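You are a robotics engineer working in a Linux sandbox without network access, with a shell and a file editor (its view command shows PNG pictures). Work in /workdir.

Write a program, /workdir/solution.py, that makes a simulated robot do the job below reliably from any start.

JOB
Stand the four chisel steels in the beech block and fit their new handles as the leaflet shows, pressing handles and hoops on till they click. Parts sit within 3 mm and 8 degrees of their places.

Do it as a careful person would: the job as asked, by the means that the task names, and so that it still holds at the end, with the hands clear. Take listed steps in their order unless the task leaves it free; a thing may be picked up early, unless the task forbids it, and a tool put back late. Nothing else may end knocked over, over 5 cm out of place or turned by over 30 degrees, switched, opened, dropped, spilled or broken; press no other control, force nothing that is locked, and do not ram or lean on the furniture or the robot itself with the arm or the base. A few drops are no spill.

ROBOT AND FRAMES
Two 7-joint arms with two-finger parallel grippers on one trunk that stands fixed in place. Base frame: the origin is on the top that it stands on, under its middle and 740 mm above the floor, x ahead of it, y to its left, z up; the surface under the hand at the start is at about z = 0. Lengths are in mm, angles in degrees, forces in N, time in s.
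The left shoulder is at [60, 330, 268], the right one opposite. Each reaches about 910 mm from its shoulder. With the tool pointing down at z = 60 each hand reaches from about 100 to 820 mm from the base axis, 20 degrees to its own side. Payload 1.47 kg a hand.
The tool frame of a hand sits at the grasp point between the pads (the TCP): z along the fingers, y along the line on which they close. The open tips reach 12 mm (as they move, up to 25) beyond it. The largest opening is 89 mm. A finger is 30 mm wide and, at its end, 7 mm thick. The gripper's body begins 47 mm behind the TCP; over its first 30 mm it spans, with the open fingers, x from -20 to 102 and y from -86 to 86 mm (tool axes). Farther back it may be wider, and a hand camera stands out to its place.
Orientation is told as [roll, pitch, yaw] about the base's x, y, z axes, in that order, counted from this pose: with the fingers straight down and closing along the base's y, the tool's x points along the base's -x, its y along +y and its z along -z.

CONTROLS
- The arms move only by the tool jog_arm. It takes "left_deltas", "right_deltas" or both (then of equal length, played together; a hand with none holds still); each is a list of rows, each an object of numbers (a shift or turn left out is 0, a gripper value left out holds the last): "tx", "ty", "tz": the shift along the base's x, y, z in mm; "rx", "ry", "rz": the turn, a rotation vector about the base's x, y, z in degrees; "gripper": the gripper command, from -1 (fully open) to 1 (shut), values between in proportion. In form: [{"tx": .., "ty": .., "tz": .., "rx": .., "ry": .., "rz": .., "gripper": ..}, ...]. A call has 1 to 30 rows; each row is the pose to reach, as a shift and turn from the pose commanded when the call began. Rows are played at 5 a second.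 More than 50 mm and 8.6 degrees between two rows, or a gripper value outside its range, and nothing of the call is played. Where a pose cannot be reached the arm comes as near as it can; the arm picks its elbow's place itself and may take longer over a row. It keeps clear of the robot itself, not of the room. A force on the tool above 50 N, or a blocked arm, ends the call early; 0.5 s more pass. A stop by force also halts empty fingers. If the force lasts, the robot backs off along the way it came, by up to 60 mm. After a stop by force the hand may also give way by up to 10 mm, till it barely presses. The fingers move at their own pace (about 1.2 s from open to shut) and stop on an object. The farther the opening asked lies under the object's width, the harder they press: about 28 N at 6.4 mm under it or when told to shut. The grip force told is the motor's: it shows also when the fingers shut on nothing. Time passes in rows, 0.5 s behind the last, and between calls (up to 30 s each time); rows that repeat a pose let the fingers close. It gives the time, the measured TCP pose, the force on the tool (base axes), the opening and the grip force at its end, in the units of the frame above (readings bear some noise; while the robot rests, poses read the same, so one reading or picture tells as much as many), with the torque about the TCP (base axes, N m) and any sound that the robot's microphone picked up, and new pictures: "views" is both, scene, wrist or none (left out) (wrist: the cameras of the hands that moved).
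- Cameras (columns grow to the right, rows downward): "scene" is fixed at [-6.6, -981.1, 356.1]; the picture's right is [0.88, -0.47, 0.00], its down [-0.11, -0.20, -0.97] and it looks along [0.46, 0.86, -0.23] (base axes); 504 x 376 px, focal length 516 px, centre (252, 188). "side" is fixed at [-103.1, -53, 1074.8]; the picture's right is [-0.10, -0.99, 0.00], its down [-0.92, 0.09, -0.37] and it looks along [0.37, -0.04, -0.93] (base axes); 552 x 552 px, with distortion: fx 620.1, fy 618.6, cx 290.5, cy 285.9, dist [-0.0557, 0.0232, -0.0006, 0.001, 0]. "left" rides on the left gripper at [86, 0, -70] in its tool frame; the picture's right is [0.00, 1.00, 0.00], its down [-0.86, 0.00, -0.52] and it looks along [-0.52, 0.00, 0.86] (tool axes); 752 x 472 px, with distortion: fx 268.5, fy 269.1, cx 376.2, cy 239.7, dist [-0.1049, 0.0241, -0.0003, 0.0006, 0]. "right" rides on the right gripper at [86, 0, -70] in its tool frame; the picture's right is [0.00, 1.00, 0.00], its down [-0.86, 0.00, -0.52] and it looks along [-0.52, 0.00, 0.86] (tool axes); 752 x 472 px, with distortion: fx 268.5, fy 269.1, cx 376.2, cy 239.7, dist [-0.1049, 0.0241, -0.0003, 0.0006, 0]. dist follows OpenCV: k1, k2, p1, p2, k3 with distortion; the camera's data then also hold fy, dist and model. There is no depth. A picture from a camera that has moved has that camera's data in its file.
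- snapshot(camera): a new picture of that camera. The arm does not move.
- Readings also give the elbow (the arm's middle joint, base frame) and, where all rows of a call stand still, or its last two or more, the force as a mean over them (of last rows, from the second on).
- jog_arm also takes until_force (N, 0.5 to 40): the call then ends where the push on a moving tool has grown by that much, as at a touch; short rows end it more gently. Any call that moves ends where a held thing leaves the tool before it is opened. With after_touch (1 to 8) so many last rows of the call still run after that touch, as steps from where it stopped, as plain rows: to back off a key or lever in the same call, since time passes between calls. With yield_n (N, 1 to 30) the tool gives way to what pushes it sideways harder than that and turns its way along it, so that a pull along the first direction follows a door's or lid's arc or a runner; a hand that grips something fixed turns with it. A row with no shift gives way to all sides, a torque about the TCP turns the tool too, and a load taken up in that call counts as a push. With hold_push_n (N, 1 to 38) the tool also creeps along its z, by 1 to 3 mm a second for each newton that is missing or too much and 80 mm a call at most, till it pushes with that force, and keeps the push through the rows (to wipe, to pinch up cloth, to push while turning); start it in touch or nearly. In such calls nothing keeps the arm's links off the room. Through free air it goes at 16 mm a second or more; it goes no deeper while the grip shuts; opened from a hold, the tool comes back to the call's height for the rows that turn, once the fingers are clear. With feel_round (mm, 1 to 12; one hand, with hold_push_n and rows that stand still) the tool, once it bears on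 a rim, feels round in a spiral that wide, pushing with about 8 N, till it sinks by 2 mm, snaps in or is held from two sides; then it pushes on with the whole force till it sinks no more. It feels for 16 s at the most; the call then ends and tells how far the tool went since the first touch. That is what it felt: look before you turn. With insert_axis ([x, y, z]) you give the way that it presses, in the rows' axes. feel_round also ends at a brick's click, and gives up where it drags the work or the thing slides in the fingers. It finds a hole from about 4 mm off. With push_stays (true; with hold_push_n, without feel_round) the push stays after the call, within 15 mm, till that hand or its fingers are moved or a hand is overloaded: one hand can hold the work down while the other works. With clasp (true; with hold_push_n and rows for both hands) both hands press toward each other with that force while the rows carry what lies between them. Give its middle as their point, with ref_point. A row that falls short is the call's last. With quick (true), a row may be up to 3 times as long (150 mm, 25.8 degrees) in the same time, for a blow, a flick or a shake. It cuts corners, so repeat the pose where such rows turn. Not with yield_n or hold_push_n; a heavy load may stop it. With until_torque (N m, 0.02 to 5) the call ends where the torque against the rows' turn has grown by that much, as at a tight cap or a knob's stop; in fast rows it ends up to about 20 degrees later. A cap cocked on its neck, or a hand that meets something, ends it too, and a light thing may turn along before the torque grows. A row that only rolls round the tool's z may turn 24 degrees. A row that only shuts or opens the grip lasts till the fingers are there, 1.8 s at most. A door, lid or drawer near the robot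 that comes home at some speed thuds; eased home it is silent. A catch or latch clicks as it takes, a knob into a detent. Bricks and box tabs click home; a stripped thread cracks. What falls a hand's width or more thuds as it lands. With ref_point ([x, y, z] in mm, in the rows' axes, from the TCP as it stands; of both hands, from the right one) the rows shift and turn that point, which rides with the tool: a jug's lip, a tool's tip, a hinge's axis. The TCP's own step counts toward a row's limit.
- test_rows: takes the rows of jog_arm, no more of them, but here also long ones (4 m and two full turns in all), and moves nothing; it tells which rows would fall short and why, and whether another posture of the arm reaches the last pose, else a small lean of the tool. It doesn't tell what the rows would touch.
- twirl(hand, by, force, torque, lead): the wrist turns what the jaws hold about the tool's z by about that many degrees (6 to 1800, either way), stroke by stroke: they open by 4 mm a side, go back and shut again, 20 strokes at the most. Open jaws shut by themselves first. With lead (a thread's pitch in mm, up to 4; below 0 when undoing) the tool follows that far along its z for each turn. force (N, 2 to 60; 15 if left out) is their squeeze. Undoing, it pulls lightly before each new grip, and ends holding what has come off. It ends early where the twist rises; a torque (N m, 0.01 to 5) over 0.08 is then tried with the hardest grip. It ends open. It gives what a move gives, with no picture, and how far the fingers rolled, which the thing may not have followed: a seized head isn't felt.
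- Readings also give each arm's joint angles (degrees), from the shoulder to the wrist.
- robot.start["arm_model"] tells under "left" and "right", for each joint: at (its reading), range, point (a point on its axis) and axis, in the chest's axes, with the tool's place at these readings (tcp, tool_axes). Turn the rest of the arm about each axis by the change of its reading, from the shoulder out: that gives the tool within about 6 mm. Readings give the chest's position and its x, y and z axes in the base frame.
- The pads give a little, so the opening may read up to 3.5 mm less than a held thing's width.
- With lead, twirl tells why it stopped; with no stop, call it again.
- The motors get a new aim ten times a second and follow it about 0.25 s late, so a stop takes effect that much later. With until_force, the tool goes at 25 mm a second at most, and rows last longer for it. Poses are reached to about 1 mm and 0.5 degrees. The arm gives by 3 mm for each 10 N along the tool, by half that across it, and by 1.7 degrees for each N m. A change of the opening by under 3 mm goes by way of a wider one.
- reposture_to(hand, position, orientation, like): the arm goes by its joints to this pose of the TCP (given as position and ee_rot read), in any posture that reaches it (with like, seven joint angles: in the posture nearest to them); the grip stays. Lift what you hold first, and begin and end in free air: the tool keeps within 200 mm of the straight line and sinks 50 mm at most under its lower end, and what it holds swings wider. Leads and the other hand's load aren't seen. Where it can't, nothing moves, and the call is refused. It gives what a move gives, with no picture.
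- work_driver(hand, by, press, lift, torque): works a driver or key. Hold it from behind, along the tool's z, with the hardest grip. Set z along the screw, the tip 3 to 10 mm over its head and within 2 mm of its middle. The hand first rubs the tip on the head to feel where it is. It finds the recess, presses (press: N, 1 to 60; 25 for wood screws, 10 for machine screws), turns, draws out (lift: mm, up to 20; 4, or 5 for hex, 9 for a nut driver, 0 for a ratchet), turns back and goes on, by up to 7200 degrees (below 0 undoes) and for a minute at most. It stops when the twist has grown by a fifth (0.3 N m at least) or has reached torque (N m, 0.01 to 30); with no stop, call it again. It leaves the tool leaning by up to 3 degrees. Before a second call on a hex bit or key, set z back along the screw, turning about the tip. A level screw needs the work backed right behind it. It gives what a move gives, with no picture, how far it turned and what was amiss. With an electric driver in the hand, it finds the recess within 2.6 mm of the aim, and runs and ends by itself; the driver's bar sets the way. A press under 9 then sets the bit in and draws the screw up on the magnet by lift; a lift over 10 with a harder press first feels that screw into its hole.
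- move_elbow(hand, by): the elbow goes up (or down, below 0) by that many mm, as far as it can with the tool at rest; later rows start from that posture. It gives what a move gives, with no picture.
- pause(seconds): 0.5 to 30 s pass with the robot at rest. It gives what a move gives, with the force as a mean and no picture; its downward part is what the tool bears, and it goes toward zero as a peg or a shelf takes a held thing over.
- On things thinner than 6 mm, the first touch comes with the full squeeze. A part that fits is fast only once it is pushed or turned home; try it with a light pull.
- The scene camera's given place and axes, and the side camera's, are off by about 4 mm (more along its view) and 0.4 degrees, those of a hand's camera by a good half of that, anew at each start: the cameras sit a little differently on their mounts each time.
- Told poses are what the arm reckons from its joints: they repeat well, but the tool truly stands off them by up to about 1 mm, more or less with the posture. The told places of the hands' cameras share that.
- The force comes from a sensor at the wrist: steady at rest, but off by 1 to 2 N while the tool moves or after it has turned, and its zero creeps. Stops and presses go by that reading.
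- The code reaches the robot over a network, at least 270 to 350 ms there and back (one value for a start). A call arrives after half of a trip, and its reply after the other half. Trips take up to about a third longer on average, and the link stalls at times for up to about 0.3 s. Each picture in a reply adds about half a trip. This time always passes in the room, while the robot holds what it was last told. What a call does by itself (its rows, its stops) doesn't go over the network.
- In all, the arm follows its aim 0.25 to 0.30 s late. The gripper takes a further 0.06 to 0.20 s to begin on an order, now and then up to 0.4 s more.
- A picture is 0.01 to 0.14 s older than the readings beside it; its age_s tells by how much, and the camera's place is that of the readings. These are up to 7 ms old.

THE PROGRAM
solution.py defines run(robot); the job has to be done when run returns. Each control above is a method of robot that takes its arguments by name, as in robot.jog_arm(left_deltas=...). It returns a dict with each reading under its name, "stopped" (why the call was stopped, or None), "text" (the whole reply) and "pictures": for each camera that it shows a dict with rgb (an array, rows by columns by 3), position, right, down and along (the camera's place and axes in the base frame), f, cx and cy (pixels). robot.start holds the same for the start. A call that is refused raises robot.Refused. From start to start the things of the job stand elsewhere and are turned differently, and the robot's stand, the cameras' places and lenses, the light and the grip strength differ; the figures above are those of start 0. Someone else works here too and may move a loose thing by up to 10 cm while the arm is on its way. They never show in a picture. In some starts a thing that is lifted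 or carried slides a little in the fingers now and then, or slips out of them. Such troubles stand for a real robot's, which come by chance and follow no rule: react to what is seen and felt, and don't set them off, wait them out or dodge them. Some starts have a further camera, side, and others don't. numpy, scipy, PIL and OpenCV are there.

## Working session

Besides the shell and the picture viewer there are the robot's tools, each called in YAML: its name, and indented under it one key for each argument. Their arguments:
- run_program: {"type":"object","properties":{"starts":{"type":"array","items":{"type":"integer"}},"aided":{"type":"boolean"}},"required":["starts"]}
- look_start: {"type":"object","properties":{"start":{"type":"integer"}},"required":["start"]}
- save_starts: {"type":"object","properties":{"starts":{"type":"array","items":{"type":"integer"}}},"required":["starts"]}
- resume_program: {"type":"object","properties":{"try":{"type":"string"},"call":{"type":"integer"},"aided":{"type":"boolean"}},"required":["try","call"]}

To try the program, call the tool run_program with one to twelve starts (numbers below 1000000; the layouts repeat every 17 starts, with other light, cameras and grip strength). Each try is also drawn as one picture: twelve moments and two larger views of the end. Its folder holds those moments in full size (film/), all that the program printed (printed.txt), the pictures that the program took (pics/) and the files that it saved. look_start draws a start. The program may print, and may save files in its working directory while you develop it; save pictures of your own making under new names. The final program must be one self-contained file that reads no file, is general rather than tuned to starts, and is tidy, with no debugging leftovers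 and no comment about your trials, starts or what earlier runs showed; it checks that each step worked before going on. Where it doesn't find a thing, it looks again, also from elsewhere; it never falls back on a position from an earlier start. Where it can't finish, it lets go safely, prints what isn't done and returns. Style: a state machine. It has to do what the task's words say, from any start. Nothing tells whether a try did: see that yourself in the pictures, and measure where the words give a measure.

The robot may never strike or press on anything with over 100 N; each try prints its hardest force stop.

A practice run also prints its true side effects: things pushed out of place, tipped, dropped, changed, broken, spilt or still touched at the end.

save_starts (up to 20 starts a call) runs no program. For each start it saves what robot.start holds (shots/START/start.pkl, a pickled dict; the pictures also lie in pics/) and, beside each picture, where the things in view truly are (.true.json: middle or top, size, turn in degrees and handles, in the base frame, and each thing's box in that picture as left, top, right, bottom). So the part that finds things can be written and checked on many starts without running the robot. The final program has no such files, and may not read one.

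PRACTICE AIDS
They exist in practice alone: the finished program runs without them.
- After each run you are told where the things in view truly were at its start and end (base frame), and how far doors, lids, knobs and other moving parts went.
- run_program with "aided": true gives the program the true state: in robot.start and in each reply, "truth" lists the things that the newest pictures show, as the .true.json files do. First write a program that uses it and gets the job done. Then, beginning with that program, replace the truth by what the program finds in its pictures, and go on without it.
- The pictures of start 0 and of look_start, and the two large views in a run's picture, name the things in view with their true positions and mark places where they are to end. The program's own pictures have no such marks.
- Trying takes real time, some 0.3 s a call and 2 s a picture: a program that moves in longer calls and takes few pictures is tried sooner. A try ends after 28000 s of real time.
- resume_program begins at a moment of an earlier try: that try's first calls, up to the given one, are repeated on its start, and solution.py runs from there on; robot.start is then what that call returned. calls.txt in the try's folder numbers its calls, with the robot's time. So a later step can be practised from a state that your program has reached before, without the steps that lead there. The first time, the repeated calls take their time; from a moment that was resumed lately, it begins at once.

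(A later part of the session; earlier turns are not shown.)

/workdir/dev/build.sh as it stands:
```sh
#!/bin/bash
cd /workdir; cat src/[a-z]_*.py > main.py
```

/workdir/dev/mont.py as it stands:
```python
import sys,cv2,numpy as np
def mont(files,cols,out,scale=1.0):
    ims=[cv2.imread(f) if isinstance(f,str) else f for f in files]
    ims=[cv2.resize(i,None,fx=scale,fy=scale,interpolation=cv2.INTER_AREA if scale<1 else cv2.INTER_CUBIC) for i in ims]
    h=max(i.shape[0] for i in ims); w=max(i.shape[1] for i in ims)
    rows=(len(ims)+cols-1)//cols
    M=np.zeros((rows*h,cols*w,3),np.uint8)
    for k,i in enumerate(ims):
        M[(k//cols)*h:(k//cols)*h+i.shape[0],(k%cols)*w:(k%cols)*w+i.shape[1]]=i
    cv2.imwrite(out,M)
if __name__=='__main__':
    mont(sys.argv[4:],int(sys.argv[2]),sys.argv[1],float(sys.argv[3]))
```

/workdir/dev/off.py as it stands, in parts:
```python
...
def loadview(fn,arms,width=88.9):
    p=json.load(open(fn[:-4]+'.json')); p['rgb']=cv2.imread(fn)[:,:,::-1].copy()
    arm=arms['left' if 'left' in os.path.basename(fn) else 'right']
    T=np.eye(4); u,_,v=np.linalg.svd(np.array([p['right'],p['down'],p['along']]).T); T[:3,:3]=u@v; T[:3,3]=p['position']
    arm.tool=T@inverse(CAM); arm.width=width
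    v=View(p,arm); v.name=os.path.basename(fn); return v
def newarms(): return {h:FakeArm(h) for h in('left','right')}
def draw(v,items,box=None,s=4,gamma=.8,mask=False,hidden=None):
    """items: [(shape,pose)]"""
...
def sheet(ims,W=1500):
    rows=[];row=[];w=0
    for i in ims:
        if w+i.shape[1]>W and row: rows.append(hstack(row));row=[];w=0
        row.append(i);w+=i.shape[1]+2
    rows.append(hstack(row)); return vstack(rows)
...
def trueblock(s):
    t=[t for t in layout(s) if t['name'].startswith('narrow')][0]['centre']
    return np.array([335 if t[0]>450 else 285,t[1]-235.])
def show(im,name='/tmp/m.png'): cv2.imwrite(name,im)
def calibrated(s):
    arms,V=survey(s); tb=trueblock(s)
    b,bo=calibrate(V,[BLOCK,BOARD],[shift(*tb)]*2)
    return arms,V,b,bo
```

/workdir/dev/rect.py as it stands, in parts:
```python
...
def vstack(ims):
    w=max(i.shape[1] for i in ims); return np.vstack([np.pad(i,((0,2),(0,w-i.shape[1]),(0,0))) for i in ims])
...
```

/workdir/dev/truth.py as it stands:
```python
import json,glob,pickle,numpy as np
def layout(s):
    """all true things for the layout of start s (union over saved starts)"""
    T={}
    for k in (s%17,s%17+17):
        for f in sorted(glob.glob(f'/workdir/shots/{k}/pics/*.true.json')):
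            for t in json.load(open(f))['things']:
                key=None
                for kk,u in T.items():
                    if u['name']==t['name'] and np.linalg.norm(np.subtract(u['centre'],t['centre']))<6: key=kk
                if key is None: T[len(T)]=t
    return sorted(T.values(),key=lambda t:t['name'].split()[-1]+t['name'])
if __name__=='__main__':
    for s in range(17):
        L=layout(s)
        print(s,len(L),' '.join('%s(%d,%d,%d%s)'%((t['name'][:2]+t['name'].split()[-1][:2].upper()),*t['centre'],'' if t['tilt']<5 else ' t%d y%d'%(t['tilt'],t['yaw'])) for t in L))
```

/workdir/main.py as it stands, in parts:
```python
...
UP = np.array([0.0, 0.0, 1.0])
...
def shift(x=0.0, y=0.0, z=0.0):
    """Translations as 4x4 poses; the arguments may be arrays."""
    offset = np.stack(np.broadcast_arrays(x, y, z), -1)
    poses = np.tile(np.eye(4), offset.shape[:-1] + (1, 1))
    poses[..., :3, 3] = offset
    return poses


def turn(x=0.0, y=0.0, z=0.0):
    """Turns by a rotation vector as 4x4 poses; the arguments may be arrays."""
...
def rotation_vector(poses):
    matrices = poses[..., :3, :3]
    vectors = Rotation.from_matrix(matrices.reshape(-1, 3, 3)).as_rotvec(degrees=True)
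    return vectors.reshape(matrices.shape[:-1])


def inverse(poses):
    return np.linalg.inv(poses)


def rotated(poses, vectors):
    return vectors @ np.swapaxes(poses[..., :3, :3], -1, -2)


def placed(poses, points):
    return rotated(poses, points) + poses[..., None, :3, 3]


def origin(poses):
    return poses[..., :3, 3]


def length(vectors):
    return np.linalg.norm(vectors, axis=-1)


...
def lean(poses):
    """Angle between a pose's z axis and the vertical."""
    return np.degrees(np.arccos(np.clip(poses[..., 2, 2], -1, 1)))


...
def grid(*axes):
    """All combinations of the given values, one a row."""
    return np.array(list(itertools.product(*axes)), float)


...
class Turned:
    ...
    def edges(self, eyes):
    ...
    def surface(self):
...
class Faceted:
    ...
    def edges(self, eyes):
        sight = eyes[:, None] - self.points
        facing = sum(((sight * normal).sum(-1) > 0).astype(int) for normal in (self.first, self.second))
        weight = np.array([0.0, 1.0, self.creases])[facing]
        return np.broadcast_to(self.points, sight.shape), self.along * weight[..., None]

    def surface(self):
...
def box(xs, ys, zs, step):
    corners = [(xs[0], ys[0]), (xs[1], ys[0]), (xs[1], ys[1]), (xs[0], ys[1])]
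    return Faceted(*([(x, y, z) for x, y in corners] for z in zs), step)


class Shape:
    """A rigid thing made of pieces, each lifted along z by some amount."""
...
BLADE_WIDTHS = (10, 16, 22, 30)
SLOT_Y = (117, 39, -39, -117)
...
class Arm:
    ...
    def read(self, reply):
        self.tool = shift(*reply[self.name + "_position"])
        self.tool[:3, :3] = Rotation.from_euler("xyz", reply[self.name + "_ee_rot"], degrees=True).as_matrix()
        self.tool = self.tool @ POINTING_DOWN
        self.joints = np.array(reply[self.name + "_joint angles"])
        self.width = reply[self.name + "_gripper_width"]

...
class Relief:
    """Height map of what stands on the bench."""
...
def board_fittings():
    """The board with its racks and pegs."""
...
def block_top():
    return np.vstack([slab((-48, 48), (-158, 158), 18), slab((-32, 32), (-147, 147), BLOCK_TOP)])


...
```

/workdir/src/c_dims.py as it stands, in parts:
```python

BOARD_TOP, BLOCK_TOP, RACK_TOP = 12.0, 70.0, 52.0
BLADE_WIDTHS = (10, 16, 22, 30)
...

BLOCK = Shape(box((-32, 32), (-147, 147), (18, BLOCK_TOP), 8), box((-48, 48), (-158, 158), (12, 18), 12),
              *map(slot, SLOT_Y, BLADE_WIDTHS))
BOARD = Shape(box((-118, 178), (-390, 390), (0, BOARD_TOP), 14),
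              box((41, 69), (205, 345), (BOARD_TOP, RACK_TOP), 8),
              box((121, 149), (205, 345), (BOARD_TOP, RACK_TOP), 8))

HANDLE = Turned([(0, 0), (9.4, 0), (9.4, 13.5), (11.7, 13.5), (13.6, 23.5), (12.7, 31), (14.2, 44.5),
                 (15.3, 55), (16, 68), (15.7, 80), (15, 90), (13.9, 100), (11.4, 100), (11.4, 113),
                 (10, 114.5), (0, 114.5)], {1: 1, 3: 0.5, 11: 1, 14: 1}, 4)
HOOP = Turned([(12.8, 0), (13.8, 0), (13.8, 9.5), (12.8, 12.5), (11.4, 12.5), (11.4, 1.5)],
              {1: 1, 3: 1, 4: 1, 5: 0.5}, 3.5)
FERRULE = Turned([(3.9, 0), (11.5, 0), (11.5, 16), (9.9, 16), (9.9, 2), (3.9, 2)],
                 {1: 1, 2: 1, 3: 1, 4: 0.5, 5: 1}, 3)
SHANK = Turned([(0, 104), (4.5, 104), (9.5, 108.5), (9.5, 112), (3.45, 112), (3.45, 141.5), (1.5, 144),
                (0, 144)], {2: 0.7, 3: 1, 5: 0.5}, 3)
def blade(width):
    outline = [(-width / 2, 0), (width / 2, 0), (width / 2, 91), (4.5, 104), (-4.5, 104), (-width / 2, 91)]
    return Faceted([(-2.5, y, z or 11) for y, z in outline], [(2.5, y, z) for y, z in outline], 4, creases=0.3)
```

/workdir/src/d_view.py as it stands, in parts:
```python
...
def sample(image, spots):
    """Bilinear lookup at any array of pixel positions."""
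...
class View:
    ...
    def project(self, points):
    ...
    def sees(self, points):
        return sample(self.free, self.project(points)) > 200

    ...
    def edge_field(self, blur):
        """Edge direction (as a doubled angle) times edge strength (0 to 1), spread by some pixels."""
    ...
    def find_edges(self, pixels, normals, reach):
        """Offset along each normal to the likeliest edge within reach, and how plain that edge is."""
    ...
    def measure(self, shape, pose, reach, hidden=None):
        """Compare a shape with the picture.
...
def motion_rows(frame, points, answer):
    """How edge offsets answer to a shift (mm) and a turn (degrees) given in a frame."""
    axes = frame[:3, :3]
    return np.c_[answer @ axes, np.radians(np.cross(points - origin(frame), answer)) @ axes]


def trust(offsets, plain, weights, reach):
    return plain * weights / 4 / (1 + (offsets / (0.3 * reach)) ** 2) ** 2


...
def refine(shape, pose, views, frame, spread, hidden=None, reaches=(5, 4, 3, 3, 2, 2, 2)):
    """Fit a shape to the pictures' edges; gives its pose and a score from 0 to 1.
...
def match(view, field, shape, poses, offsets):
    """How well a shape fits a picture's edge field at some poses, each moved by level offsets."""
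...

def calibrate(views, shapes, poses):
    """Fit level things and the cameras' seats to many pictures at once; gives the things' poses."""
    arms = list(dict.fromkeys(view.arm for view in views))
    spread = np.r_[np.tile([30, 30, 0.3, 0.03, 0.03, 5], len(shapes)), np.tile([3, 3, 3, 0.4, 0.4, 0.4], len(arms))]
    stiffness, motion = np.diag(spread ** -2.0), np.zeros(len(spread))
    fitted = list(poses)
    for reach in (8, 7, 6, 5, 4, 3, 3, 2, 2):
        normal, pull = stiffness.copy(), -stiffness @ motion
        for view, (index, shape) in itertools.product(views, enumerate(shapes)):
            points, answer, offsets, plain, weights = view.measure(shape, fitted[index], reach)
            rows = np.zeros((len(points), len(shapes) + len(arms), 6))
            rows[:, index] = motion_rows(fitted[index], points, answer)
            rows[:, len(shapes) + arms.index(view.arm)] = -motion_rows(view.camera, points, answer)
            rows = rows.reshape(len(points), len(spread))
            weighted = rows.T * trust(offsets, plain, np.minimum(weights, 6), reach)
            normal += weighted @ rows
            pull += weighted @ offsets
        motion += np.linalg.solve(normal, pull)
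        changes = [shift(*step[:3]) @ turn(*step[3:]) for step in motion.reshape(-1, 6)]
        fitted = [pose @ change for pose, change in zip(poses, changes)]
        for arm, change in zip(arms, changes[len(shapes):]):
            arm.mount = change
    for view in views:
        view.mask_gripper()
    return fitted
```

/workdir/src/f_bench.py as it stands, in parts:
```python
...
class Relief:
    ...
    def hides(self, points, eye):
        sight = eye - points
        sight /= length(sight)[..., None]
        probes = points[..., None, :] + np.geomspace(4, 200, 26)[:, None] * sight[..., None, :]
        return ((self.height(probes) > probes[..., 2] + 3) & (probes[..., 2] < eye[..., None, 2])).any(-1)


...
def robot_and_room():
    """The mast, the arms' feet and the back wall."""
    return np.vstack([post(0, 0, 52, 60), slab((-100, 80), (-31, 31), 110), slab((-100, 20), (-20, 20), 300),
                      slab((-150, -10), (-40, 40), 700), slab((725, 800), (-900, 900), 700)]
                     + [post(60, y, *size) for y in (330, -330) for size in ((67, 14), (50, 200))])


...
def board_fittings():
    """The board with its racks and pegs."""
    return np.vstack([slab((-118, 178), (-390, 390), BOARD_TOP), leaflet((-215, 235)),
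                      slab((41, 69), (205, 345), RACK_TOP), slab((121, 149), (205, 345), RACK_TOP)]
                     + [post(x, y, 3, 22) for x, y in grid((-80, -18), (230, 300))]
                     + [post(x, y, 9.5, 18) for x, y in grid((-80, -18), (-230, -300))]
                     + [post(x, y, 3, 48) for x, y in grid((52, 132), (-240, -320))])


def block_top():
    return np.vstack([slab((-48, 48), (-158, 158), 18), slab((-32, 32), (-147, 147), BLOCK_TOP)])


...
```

View /tmp/m.png

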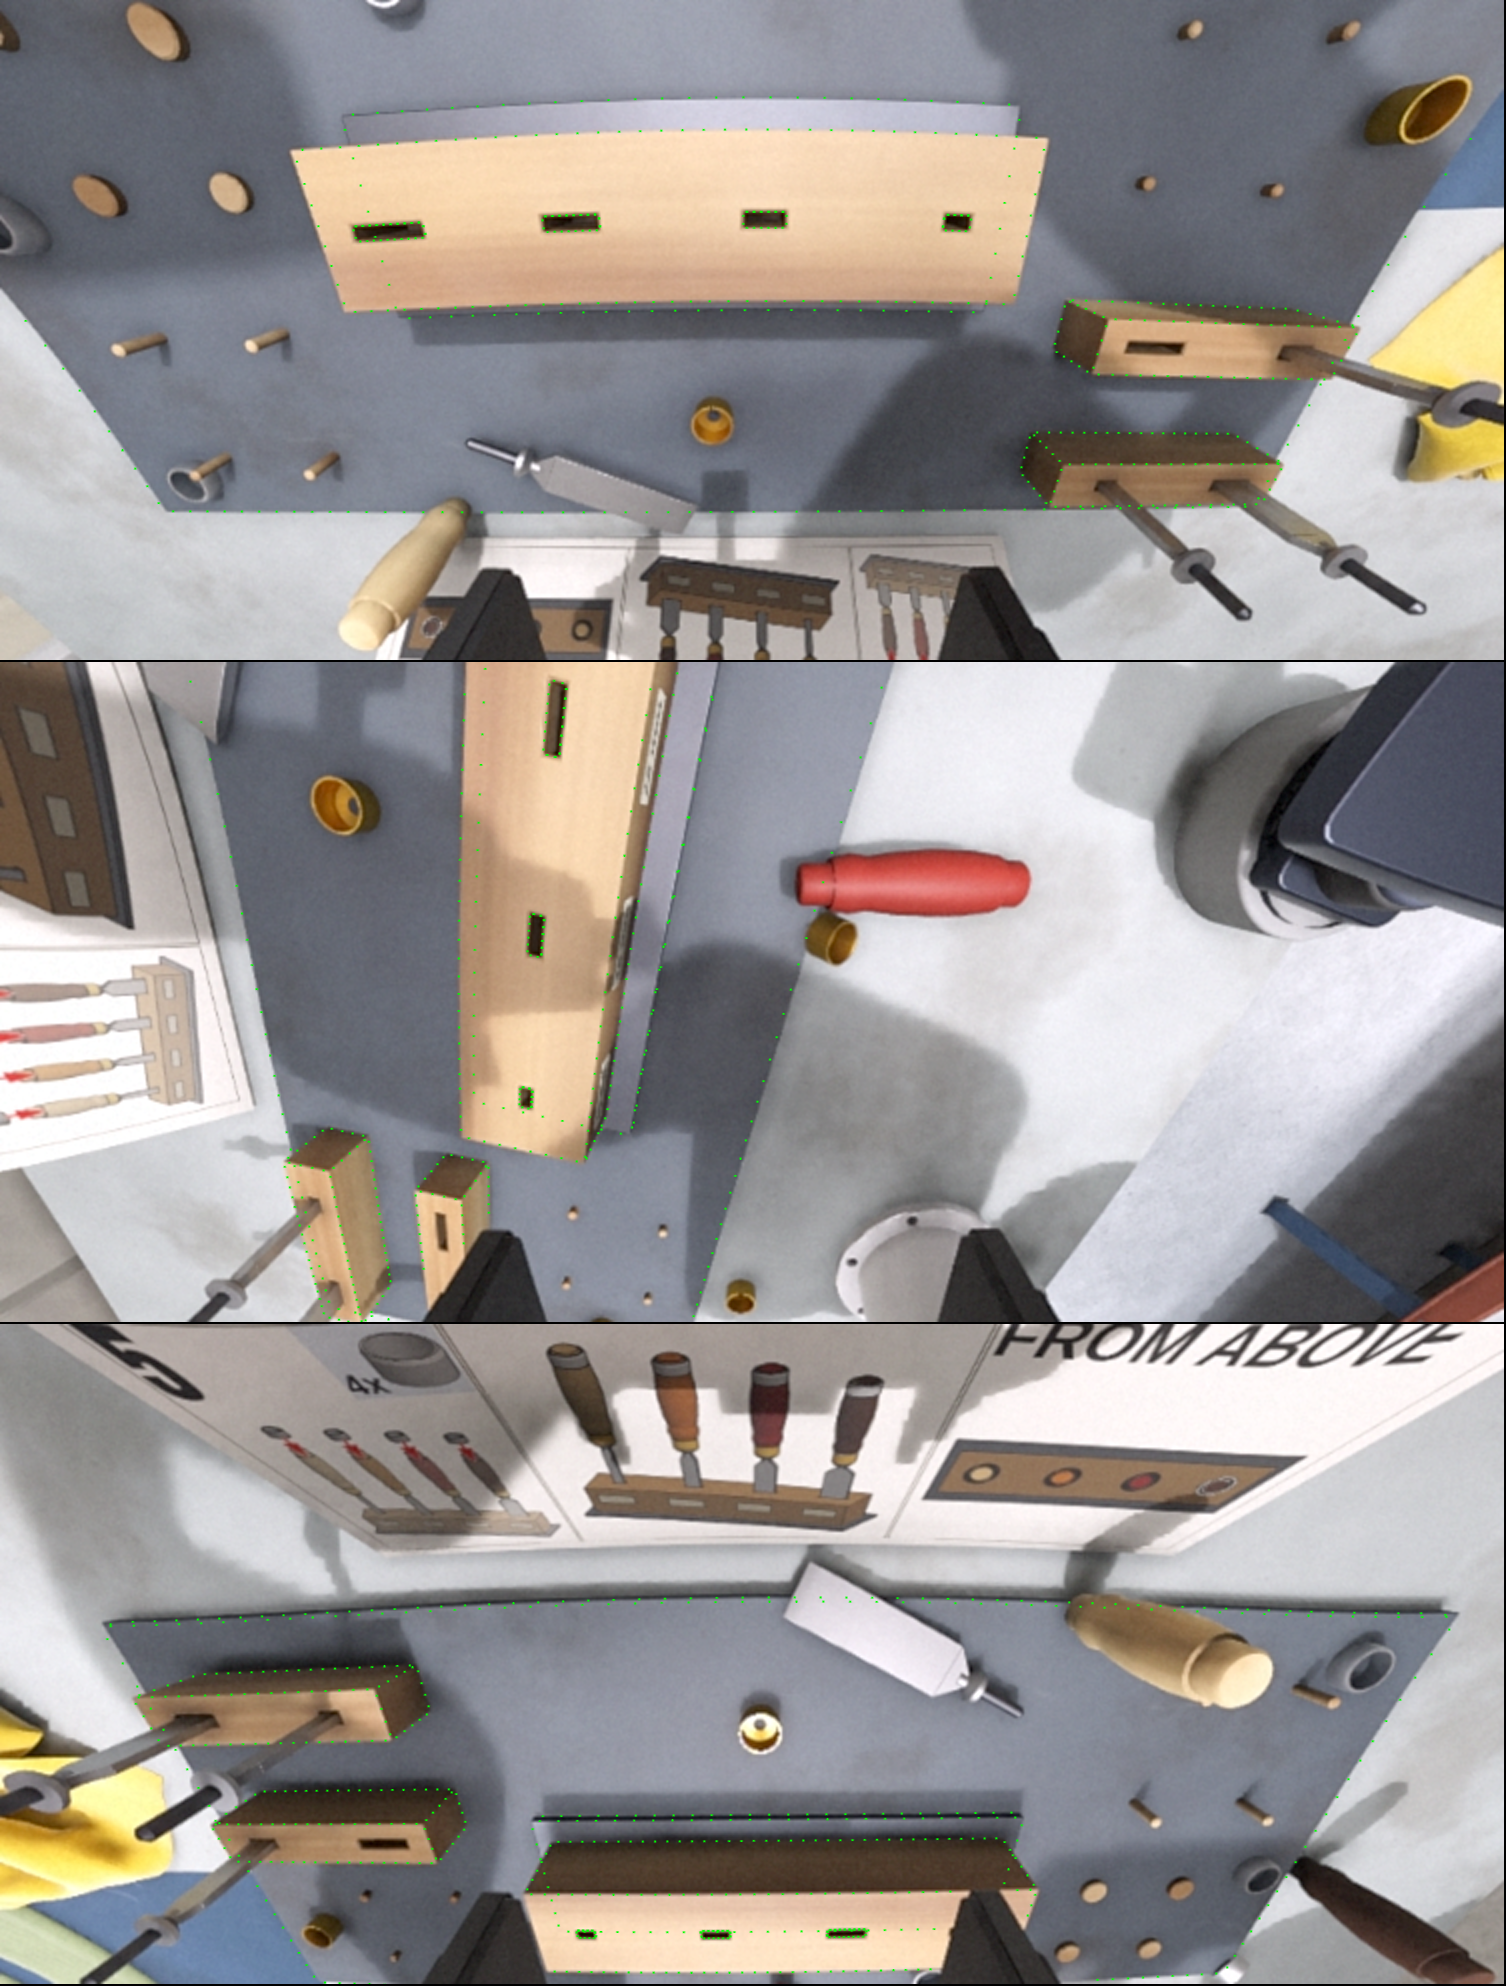

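```bash
cd /workdir/dev; cat > dims.py <<'E'
"""offline bundle with shape parameters"""
from off import *
def rows_for(v,make,theta,pose,reach,hidden,cache):
    key=(make,tuple(theta))
    if key not in cache:
        cache[key]=[make(theta)]+[make(theta+1e-3*e) for e in np.eye(len(theta))]
    S=cache[key]
    eye=placed(inverse(pose),v.eye[None])
    P0,al=S[0].edges(eye); P0=P0[0]; al=al[0]
    pts=placed(pose,P0); px=v.project(pts); a=(v.project(pts+.1*rotated(pose,al))-px)*10; w=length(a)
    keep=(w>.2)&(sample(v.free,px)>200)
    if hidden and keep.any(): keep[keep]=~hidden(pts[keep],v.eye)
    if not keep.any(): return None
    n=(a[:,::-1]*(1,-1))[keep]/w[keep,None]; pts=pts[keep]; px=px[keep]
    ans=10*((v.project(pts[:,None]+.1*np.eye(3))-px[:,None])*n[:,None]).sum(-1)
    off,plain=v.find_edges(px,n,reach)
    D=[]
    for s in S[1:]:
        Q=s.edges(eye)[0][0]
        D.append((rotated(pose,(Q-P0)[keep])*ans).sum(1)*1e3 if len(Q)==len(P0) else 0*off)
    rel=(px-v.centre)
    lens=np.c_[(rel*n).sum(1)/100,((rel*n).sum(1)*(length(rel/v.focal)**2))/100]
    return pts,ans,off,plain,w[keep],np.array(D).T,lens
def bundle(scenes,make,theta,sp,iters,lens=False,verbose=True):
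    """scenes: list of dict(views, things=[(k,pose,spread6,hidden)]) ; make: list of constructors"""
    theta=np.array(theta,float); th0=theta.copy(); nt=len(theta); cache={}
    for sc in scenes:
        sc['arms']=list(dict.fromkeys(v.arm for v in sc['views'])); sc['x']=sc.get('x',np.zeros(6*len(sc['things'])+8*len(sc['arms'])))
        sc.setdefault('pose',[t[1] for t in sc['things']])
        for a in sc['arms']: a.m0=getattr(a,'m0',a.mount.copy())
    for reach in iters:
        Ht=np.diag(np.array(sp,float)**-2.); gt=-Ht@(theta-th0); keep=[]; ss=[0,0]; cache.clear()
        for sc in scenes:
            nT=len(sc['things']); n=len(sc['x'])
            spread=np.r_[np.concatenate([t[2] for t in sc['things']]),np.tile(list(sc.get('ms',[3,3,3,.4,.4,.4]))+([1,1] if lens else [1e-4]*2),len(sc['arms']))]
            H=np.zeros((n+nt,n+nt)); g=np.zeros(n+nt); H[:n,:n]=np.diag(spread**-2.); g[:n]=-sc['x']/spread**2
            for v in sc['views']:
                for i,(k,_,_,hid) in enumerate(sc['things']):
                    r=rows_for(v,make[k],theta,sc['pose'][i],reach,hid,cache)
                    if r is None: continue
                    pts,ans,off,plain,w,D,L=r
                    J=np.zeros((len(pts),n+nt)); J[:,6*i:6*i+6]=motion_rows(sc['pose'][i],pts,ans)
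                    a=6*nT+8*sc['arms'].index(v.arm); J[:,a:a+6]=-motion_rows(v.camera,pts,ans); J[:,a+6:a+8]=L; J[:,n:]=D
                    W=trust(off,plain,np.minimum(w,6),reach); H+=(J.T*W)@J; g+=(J.T*W)@off; ss[0]+=(plain*off**2).sum(); ss[1]+=plain.sum()
            A=np.linalg.inv(H[:n,:n]); Ht=Ht+H[n:,n:]-H[n:,:n]@A@H[:n,n:]; gt=gt+g[n:]-H[n:,:n]@A@g[:n]; keep.append((A,H[:n,n:],g[:n]))
        d=np.linalg.solve(Ht,gt); theta=theta+d
        for sc,(A,B,g) in zip(scenes,keep):
            sc['x']=sc['x']+A@(g-B@d); nT=len(sc['things']); x=sc['x']
            sc['pose']=[t[1]@shift(*x[6*i:6*i+3])@turn(*x[6*i+3:6*i+6]) for i,t in enumerate(sc['things'])]
            for j,a in enumerate(sc['arms']):
                y=x[6*nT+8*j:][:8]; a.mount=a.m0@shift(*y[:3])@turn(*y[3:6]); a.lens=y[6:]
                for v in sc['views']:
                    if v.arm is a:
                        if not hasattr(v,'f0'): v.f0=v.focal.copy(); v.d0=v.distortion.copy()
                        v.focal=v.f0*(1+y[6]/100); v.distortion=v.d0+[y[7]/100,0,0,0,0]
        if verbose: print(reach,'rms %.3f'%np.sqrt(ss[0]/ss[1]))
    print(theta); return theta
E
cat > t_dim1.py <<'E'
from dims import *
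def mkblock(t): 
    return Shape(box((-t[0],t[0]),(-t[1],t[1]),(t[5],t[2]),8),box((-t[3],t[3]),(-t[4],t[4]),(t[11],t[5]),12),*[box((-t[6],t[6]),(y*t[8]/39-w/2-t[7],y*t[8]/39+w/2+t[7]),(t[2]-1.1,t[2]-1),3) for y,w in zip(SLOT_Y,BLADE_WIDTHS)])
def mkboard(t):
    return Shape(box((t[9],t[10]),(-t[12],t[12]),(0,t[11]),14),box((t[13],t[14]),(t[17],t[18]),(t[11],t[19]),8),box((t[15],t[16]),(t[17],t[18]),(t[11],t[19]),8))
th=[32,147,70,48,158,18,3,.6,39,-118,179,12,390,41,69,121,149,205,345,52]
sp=np.full(20,3.); sp[11]=.01
scenes=[]
for s in range(34,51,2):
    arms,V,b,bo=calibrated(s); tb=shift(*trueblock(s))
    rel=Relief(placed(tb,np.vstack([board_fittings(),block_top()])))
    for a in arms.values(): a.m0=np.eye(4)
    scenes.append(dict(views=V,things=[(0,tb,[1,1,.01,.01,.01,.2],rel.hides),(1,tb,[1,1,.01,.01,.01,.2],rel.hides)]))
bundle(scenes,[mkblock,mkboard],th,sp,[4,4,3,3,3,2,2,2,2],lens=int(sys.argv[1]))
for sc in scenes: print(sc['x'][[0,1,5,6,7,11]],sc['x'][12:])
E
python3 t_dim1.py 0 | tail -13; python3 t_dim1.py 1 | tail -13
```

```text
2 rms 0.739
2 rms 0.706
[  31.89  147.82   70.16   47.36  157.48   17.7     3.13    0.59   38.99 -119.56  179.69   12.    389.73   41.15   69.11  121.09  149.04  204.92  344.76
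   53.89]
[-0.69  1.48 -0.17 -0.83  1.7  -0.11] [-0.89 -1.56 -0.53 -0.34 -0.19  0.12  0.   -0.    0.07 -0.11  1.63  0.04  0.06  0.28 -0.   -0.  ]
[0.83 0.49 0.08 0.62 0.54 0.09] [ 1.43  1.61 -1.3   0.57  0.03 -0.05  0.    0.   -1.4  -0.88 -0.19  0.07 -0.15 -0.17  0.    0.  ]
[-0.47  0.14  0.04 -0.48  0.22  0.04] [-0.    1.43 -0.99 -0.08  0.19  0.11  0.    0.   -0.13  2.9  -4.18 -0.02 -0.09  0.02 -0.    0.  ]
[-0.08  0.48  0.07 -0.17  0.53  0.06] [-0.52  0.96  1.11  0.22 -0.25 -0.15  0.    0.    2.26 -0.42 -0.88 -0.41 -0.33  0.03 -0.    0.  ]
[ 0.44 -0.27  0.02  0.32 -0.15 -0.  ] [ 0.64  2.04  0.73  0.09  0.1  -0.02  0.    0.   -0.07 -1.92 -6.72 -0.34 -0.02 -0.05 -0.    0.  ]
[ 0.09 -0.13  0.17 -0.09  0.01  0.14] [ 0.47  1.38  0.22  0.08  0.14 -0.21 -0.   -0.    0.71  2.38  0.99  0.06  0.06 -0.04  0.    0.  ]
[-0.25 -1.05 -0.02 -0.38 -0.89 -0.03] [ 1.45  1.91 -7.74 -0.11 -0.13  0.14  0.    0.    2.05  1.64 -0.92 -0.03  0.07 -0.25 -0.   -0.  ]
[ 0.9  -0.73  0.08  1.08 -0.56  0.18] [ 0.64 -0.32 -1.02 -0.15  0.02 -0.28 -0.   -0.    1.66 -3.57  0.22 -0.41  0.03  0.1  -0.    0.  ]
[ 0.07 -0.01 -0.1  -0.14  0.17 -0.09] [-0.5  -0.82 -0.45 -0.26 -0.2   0.    0.    0.    0.22 -0.02 -4.18 -0.14  0.03  0.13 -0.   -0.  ]
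2 rms 0.725
2 rms 0.695
[  31.88  147.85   70.12   47.37  157.46   17.7     3.11    0.58   39.   -119.55  179.64   12.    389.66   41.13   69.1   121.07  149.02  205.01  344.78
   53.84]
[-0.55  1.52 -0.16 -0.81  1.67 -0.1 ] [-0.99 -1.61 -0.71 -0.35 -0.17  0.1   0.13 -0.03 -1.25  0.37  4.71  0.11  0.35  0.39 -0.57 -0.74]
[0.75 0.68 0.1  0.62 0.35 0.11] [ 1.48  0.6  -2.65  0.39  0.01 -0.02  0.66 -0.18 -1.59 -0.98 -0.74  0.05 -0.12 -0.19  0.11  0.05]
[-0.56  0.11  0.01 -0.52  0.15  0.03] [-0.05  1.19 -2.03 -0.13  0.2   0.13  0.36  0.01 -0.14  3.39 -1.57  0.07 -0.1   0.02 -0.88  0.09]
[-0.07  0.47  0.07 -0.13  0.41  0.06] [-0.58  0.8   0.51  0.19 -0.23 -0.15  0.21  0.02  1.64 -0.09 -1.47 -0.31 -0.2   0.09  0.32  0.11]
[ 0.39 -0.33  0.01  0.31 -0.21  0.  ] [ 0.57  1.72 -0.29  0.03  0.11 -0.02  0.39 -0.01 -0.18 -0.81 -2.27 -0.13  0.01 -0.06 -1.4   0.06]
[ 0.07 -0.12  0.16 -0.11 -0.02  0.13] [ 0.55  1.43  1.28  0.1   0.12 -0.21 -0.26 -0.08  0.55  2.46  0.77  0.08  0.07 -0.04 -0.08  0.12]
[-0.31 -1.16  0.01 -0.4  -0.74 -0.03] [ 1.67  2.06 -9.95 -0.09 -0.15  0.12  0.56  0.22  1.99  1.63 -0.25 -0.02  0.08 -0.27 -0.07 -0.1 ]
[ 1.01 -0.83  0.07  1.1  -0.57  0.17] [ 0.77  0.24  0.75 -0.04 -0.01 -0.28 -0.51 -0.1   1.71 -2.92  2.12 -0.29  0.02  0.11 -0.74  0.19]
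[ 0.09 -0.02 -0.06 -0.12  0.13 -0.08] [-0.62 -1.09 -1.75 -0.31 -0.17  0.    0.36  0.19 -0.03  0.05 -2.82 -0.12  0.08  0.13 -0.29 -0.15]
```

```bash
cd /workdir; python3 - <<'E'
s=open('/workdir/src/c_dims.py').read()
s=s.replace("12.0, 70.0, 52.0","12.0, 70.0, 54.0").replace("box((-32, 32), (-147, 147)","box((-32, 32), (-148, 148)").replace("box((-48, 48), (-158, 158), (12, 18), 12)","box((-47.5, 47.5), (-157.5, 157.5), (12, 18), 12)").replace("(-118, 178)","(-120, 180)")
s+='''

class Kind:
    """A sort of part: its shape, and how it rests.

    lying: (lean, height of its middle) when it lies on a level surface.
    """

    def __init__(self, name, shape, lying, stands=True, size=None):
        self.name, self.shape, self.lying, self.stands, self.size = name, shape, lying, stands, size
        self.points = shape.surface()
        self.height = self.points[:, 2].max()
        self.radius = length(self.points[:, :2]).max()
        self.is_ring = self.height < 20

    def rest_poses(self, floors):
        """Ways to rest with the middle over the origin, on one level or across two."""
        tilt, middle = self.lying
        ways = [(tilt, floor + middle) for floor in floors]
        if len(floors) > 1:
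            ways += [(40, floors[0] + 14)] if self.is_ring else [(90, floors[0] + middle + 6)]
        rows = [(spin, *way) for way in ways for spin in np.arange(0, 360, 30 if self.is_ring else 7.5)]
        rows += [(0, 0, floor + self.height / 2) for floor in floors if self.stands]
        spin, tilt, height = np.transpose(rows)
        return shift(z=height) @ turn(z=spin) @ turn(y=tilt) @ shift(z=-self.height / 2)


STEELS = [Kind(f"{width} mm steel", Shape(blade(width), SHANK), (86, 7), stands=False, size=size)
          for size, width in enumerate(BLADE_WIDTHS)]
FERRULE = Kind("ferrule", Shape(FERRULE_BODY), (90, 11.5))
HANDLE = Kind("handle", Shape(HANDLE_BODY), (88, 15))
HOOP = Kind("hoop", Shape(HOOP_BODY), (90, 13.8))
'''
s=s.replace("\nHANDLE = Turned","\nHANDLE_BODY = Turned").replace("\nHOOP = Turned","\nHOOP_BODY = Turned").replace("\nFERRULE = Turned","\nFERRULE_BODY = Turned")
open('/workdir/src/c_dims.py','w').write(s)
s=open('/workdir/src/f_bench.py').read()
s=s.replace("(-118, 178)","(-120, 180)").replace("(-147, 147)","(-148, 148)")
open('/workdir/src/f_bench.py','w').write(s)
s=open('/workdir/src/d_view.py').read()
s=s.replace("def calibrate(views, shapes, poses):","def calibrate(views, shapes, poses, hidden):").replace("view.measure(shape, fitted[index], reach)","view.measure(shape, fitted[index], reach, hidden)").replace("for reach in (8, 7, 6, 5, 4, 3, 3, 2, 2):","for reach in (9, 9, 8, 7, 6, 5, 5, 4, 4, 3, 3, 3, 2, 2, 2):")
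open('/workdir/src/d_view.py','w').write(s)
s=open('/workdir/dev/off.py').read()
s=s.replace("b,bo=calibrate(V,[BLOCK,BOARD],[shift(*tb)]*2)","b,bo=calibrate(V,[BLOCK,BOARD],[shift(*tb)]*2,Relief(placed(shift(*tb),np.vstack([board_fittings(),block_top()]))).hides)")
open('/workdir/dev/off.py','w').write(s)
E
bash dev/build.sh; cd dev; cat > t_find.py <<'E'
from off import *
TILE=48
def scan(kind,views,fixed,board,tiles,step):
    offs=grid(*[np.arange(0,TILE,step)-(TILE-step)/2]*2)
    fields={v:v.edge_field(1.3) for v in views}
    out=[]
    for c in tiles:
        reach=kind.height/2+TILE/2+6
        probe=np.c_[c+grid(*[(-reach,0,reach)]*2),np.zeros(9)]
        loc=placed(inverse(board),probe); on=(abs(loc[:,0]-30)<150)&(abs(loc[:,1])<390)
        floors=sorted(set(on*12.))
        spots=np.c_[c+offs,np.full(len(offs),floors[-1]+10)]
        W=np.array([v.sees(spots)*~fixed.hides(spots,v.eye)*(300/length(spots-v.eye))**4 for v in views])
        order=np.argsort(-W.mean(1))[:4]; W=W[order]
        poses=shift(*c)@kind.rest_poses(floors)
        sc=sum(w*match(views[i],fields[views[i]],kind.shape,poses,offs) for i,w in zip(order,W) if w.any())/(W.sum(0)+.1)
        if np.ndim(sc)<2: continue
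        k=sc.argmax(0); m=sc.max(0).reshape(TILE//step,-1).astype(np.float32)
        for j in np.flatnonzero((m==cv2.dilate(m,np.ones((5,5))))&(m>.05)): out.append((m.flat[j],shift(*offs[j])@poses[k[j]]))
    out.sort(key=lambda o:-o[0]); keep=[]
    for s,p in out:
        c=placed(p,UP[None]*kind.height/2)[0]
        if all(length(c-k[2])>12 for k in keep): keep.append((s,p,c))
        if len(keep)>=14: break
    return keep
for s in map(int,sys.argv[1:]):
    arms,V,b,bo=calibrated(s); L=layout(s)
    fixed=Relief(np.vstack([placed(bo,board_fittings()),placed(b,block_top()),robot_and_room()]))
    tiles=grid(np.arange(0,640,TILE),np.arange(-576,600,TILE))
    for kind,step,nm in((FERRULE,3,'ferrule'),(HOOP,3,'hoop'),(HANDLE,4,'handle'),(STEELS[3],4,'broadest')):
        t=time.time(); K=scan(kind,V,fixed,bo,tiles,step)
        T=np.array([x['centre'] for x in L if nm in x['name']])
        print(s,nm,'%.1fs'%(time.time()-t),' '.join('%.2f%s'%(k[0],'*%d'%length(T-k[2]).min() if length(T-k[2]).min()<12 else '') for k in K))
E
python3 t_find.py 34 47
```

```text
34 ferrule 5.5s 0.55 0.54 0.51*1 0.51*1 0.48 0.48*2 0.47*3 0.41 0.38 0.37 0.37 0.37 0.36 0.36
34 hoop 5.3s 0.62*0 0.59*1 0.58*1 0.55 0.52 0.52 0.48 0.45 0.43 0.41 0.41 0.41 0.40 0.40
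34 handle 13.4s 0.53*2 0.52*1 0.48*4 0.42 0.42 0.40 0.37 0.36 0.36 0.35 0.35 0.34*1 0.34 0.34
34 broadest 23.4s 0.45*1 0.37 0.37 0.35 0.35 0.35 0.34 0.34 0.33 0.31 0.31 0.31 0.31 0.31
47 ferrule 5.6s 0.60*2 0.54*0 0.53*0 0.48 0.47 0.46*0 0.45 0.38 0.36 0.36 0.35 0.34 0.34 0.34
47 hoop 5.2s 0.60 0.58 0.57 0.57*2 0.56*0 0.51*1 0.43 0.41 0.41 0.40 0.39 0.39 0.39 0.38
47 handle 13.7s 0.48*5 0.46*2 0.45*1 0.41*1 0.37 0.36 0.35 0.34*10 0.32 0.32 0.32 0.31 0.30 0.29
47 broadest 22.8s 0.40*1 0.36 0.35 0.34 0.33 0.33 0.33 0.32 0.32 0.32 0.31 0.31 0.31 0.30
```

```bash
cd /workdir/dev; ls ../runs/012_start19/pics/*.png | xargs -n1 basename | tr '\n' ' '; cat >> off.py <<'E'
def truepose(t,flip=False):
    """rough pose from a truth record"""
    n=t['name']; kind=FERRULE if 'ferr' in n else HOOP if 'hoop' in n else HANDLE if 'handle' in n else STEELS[['na','me','wi','br'].index(n[:2])]
    if t['tilt']<5: R=np.eye(4)
    else: R=turn(z=t['yaw']-90+180*flip)@turn(y=t['tilt'])
    return kind,shift(*t['centre'])@R@shift(z=-kind.height/2)
def part_refine(kind,pose,V,hid,up,reaches=(6,5,4,3,3,2,2,2)):
    c=placed(pose,UP[None]*kind.height/2)[0]
    return refine(kind.shape,pose,V,shift(*c),[4,4,1,.2,.2,3] if up else [4,4,4,10,10,10],hid,reaches)
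E
cat > t_d2.py <<'E'
from off import *
arms=newarms()
F=[f for r in('011_start19','012_start19') for f in sorted(glob.glob(f'/workdir/runs/{r}/pics/*.png')) if ('left' in f or 'right' in f) and '/000_' not in f]
V=[loadview(f,arms) for f in F]; tb=shift(*trueblock(19))
fixed=Relief(placed(tb,np.vstack([board_fittings(),block_top()])))
b,bo=calibrate(V[:26],[BLOCK,BOARD],[tb]*2,fixed.hides)
print(origin(b),[np.r_[origin(a.mount),rotation_vector(a.mount)] for a in arms.values()])
ims=[]
for t in layout(19):
    kind,p=truepose(t); c=np.array(t['centre'])
    U=sorted([v for v in V[14:26] if v.sees(c[None])[0] and length(v.eye-c)<200],key=lambda v:length(v.eye-c))[:3]
    if not U: continue
    r=[part_refine(kind,truepose(t,f)[1],U,fixed.hides,t['tilt']<5) for f in (0,1)]; p,sc=max(r,key=lambda x:x[1])
    print(t['name'],t['centre'],t['tilt'],placed(p,UP[None]*kind.height/2)[0],lean(p).round(),'%.2f %.2f'%(r[0][1],r[1][1]),len(U))
    ims+=[draw(v,[(kind.shape,p)],s=4 if kind.is_ring else 2.5) for v in U]
show(sheet(ims))
E
python3 t_d2.py
```

```text
000_left.png 000_right.png 000_scene.png 000_side.png 005_right.png 009_right.png 013_right.png 017_right.png 021_right.png 025_right.png 029_right.png 035_left.png 039_left.png 043_left.png 048_left.png 052_left.png 058_left.png 059_left.png 061_right.png 064_right.png 066_right.png 069_right.png [335.03  -0.41  -0.8 ] [array([ 0.35, -0.11, -2.72, -0.1 ,  0.3 , -0.1 ]), array([ 1.8 ,  0.71,  1.26, -0.09,  0.17, -0.09])]
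brass ferrule [423.0, 69.0, 20.0] 0 [423.23  68.48  20.39] 0.0 0.65 0.65 1
brass ferrule [231.0, 63.0, 20.0] 0 [231.26  63.04  19.61] 0.0 0.62 0.62 2
ash handle [458.0, -448.0, 15.0] 87 [ 458.26 -447.66   15.24] 86.0 0.19 0.17 3
boxwood handle [453.0, -257.0, 69.0] 0 [ 453.45 -257.35   67.95] 0.0 0.63 0.63 1
walnut handle [375.0, -249.0, 69.0] 0 [ 374.73 -248.87   67.54] 0.0 0.81 0.81 1
steel hoop [414.0, -127.0, 18.0] 0 [ 413.74 -127.27   18.24] 0.0 0.73 0.73 1
steel hoop [247.0, -43.0, 18.0] 0 [246.64 -42.73  17.48] 0.0 0.56 0.56 3
steel hoop [523.0, -326.0, 14.0] 42 [ 523.05 -325.97   13.8 ] 42.0 0.21 0.15 2
broadest chisel steel [506.0, 377.0, 17.0] 78 [506.17 376.1   14.56] 80.0 0.67 0.17 1
medium chisel steel [389.0, 315.0, 88.0] 1 [388.44 314.4   87.15] 0.0 0.50 0.50 1
wide chisel steel [469.0, 315.0, 88.0] 1 [468.29 313.63  88.06] 0.0 0.59 0.59 1
```

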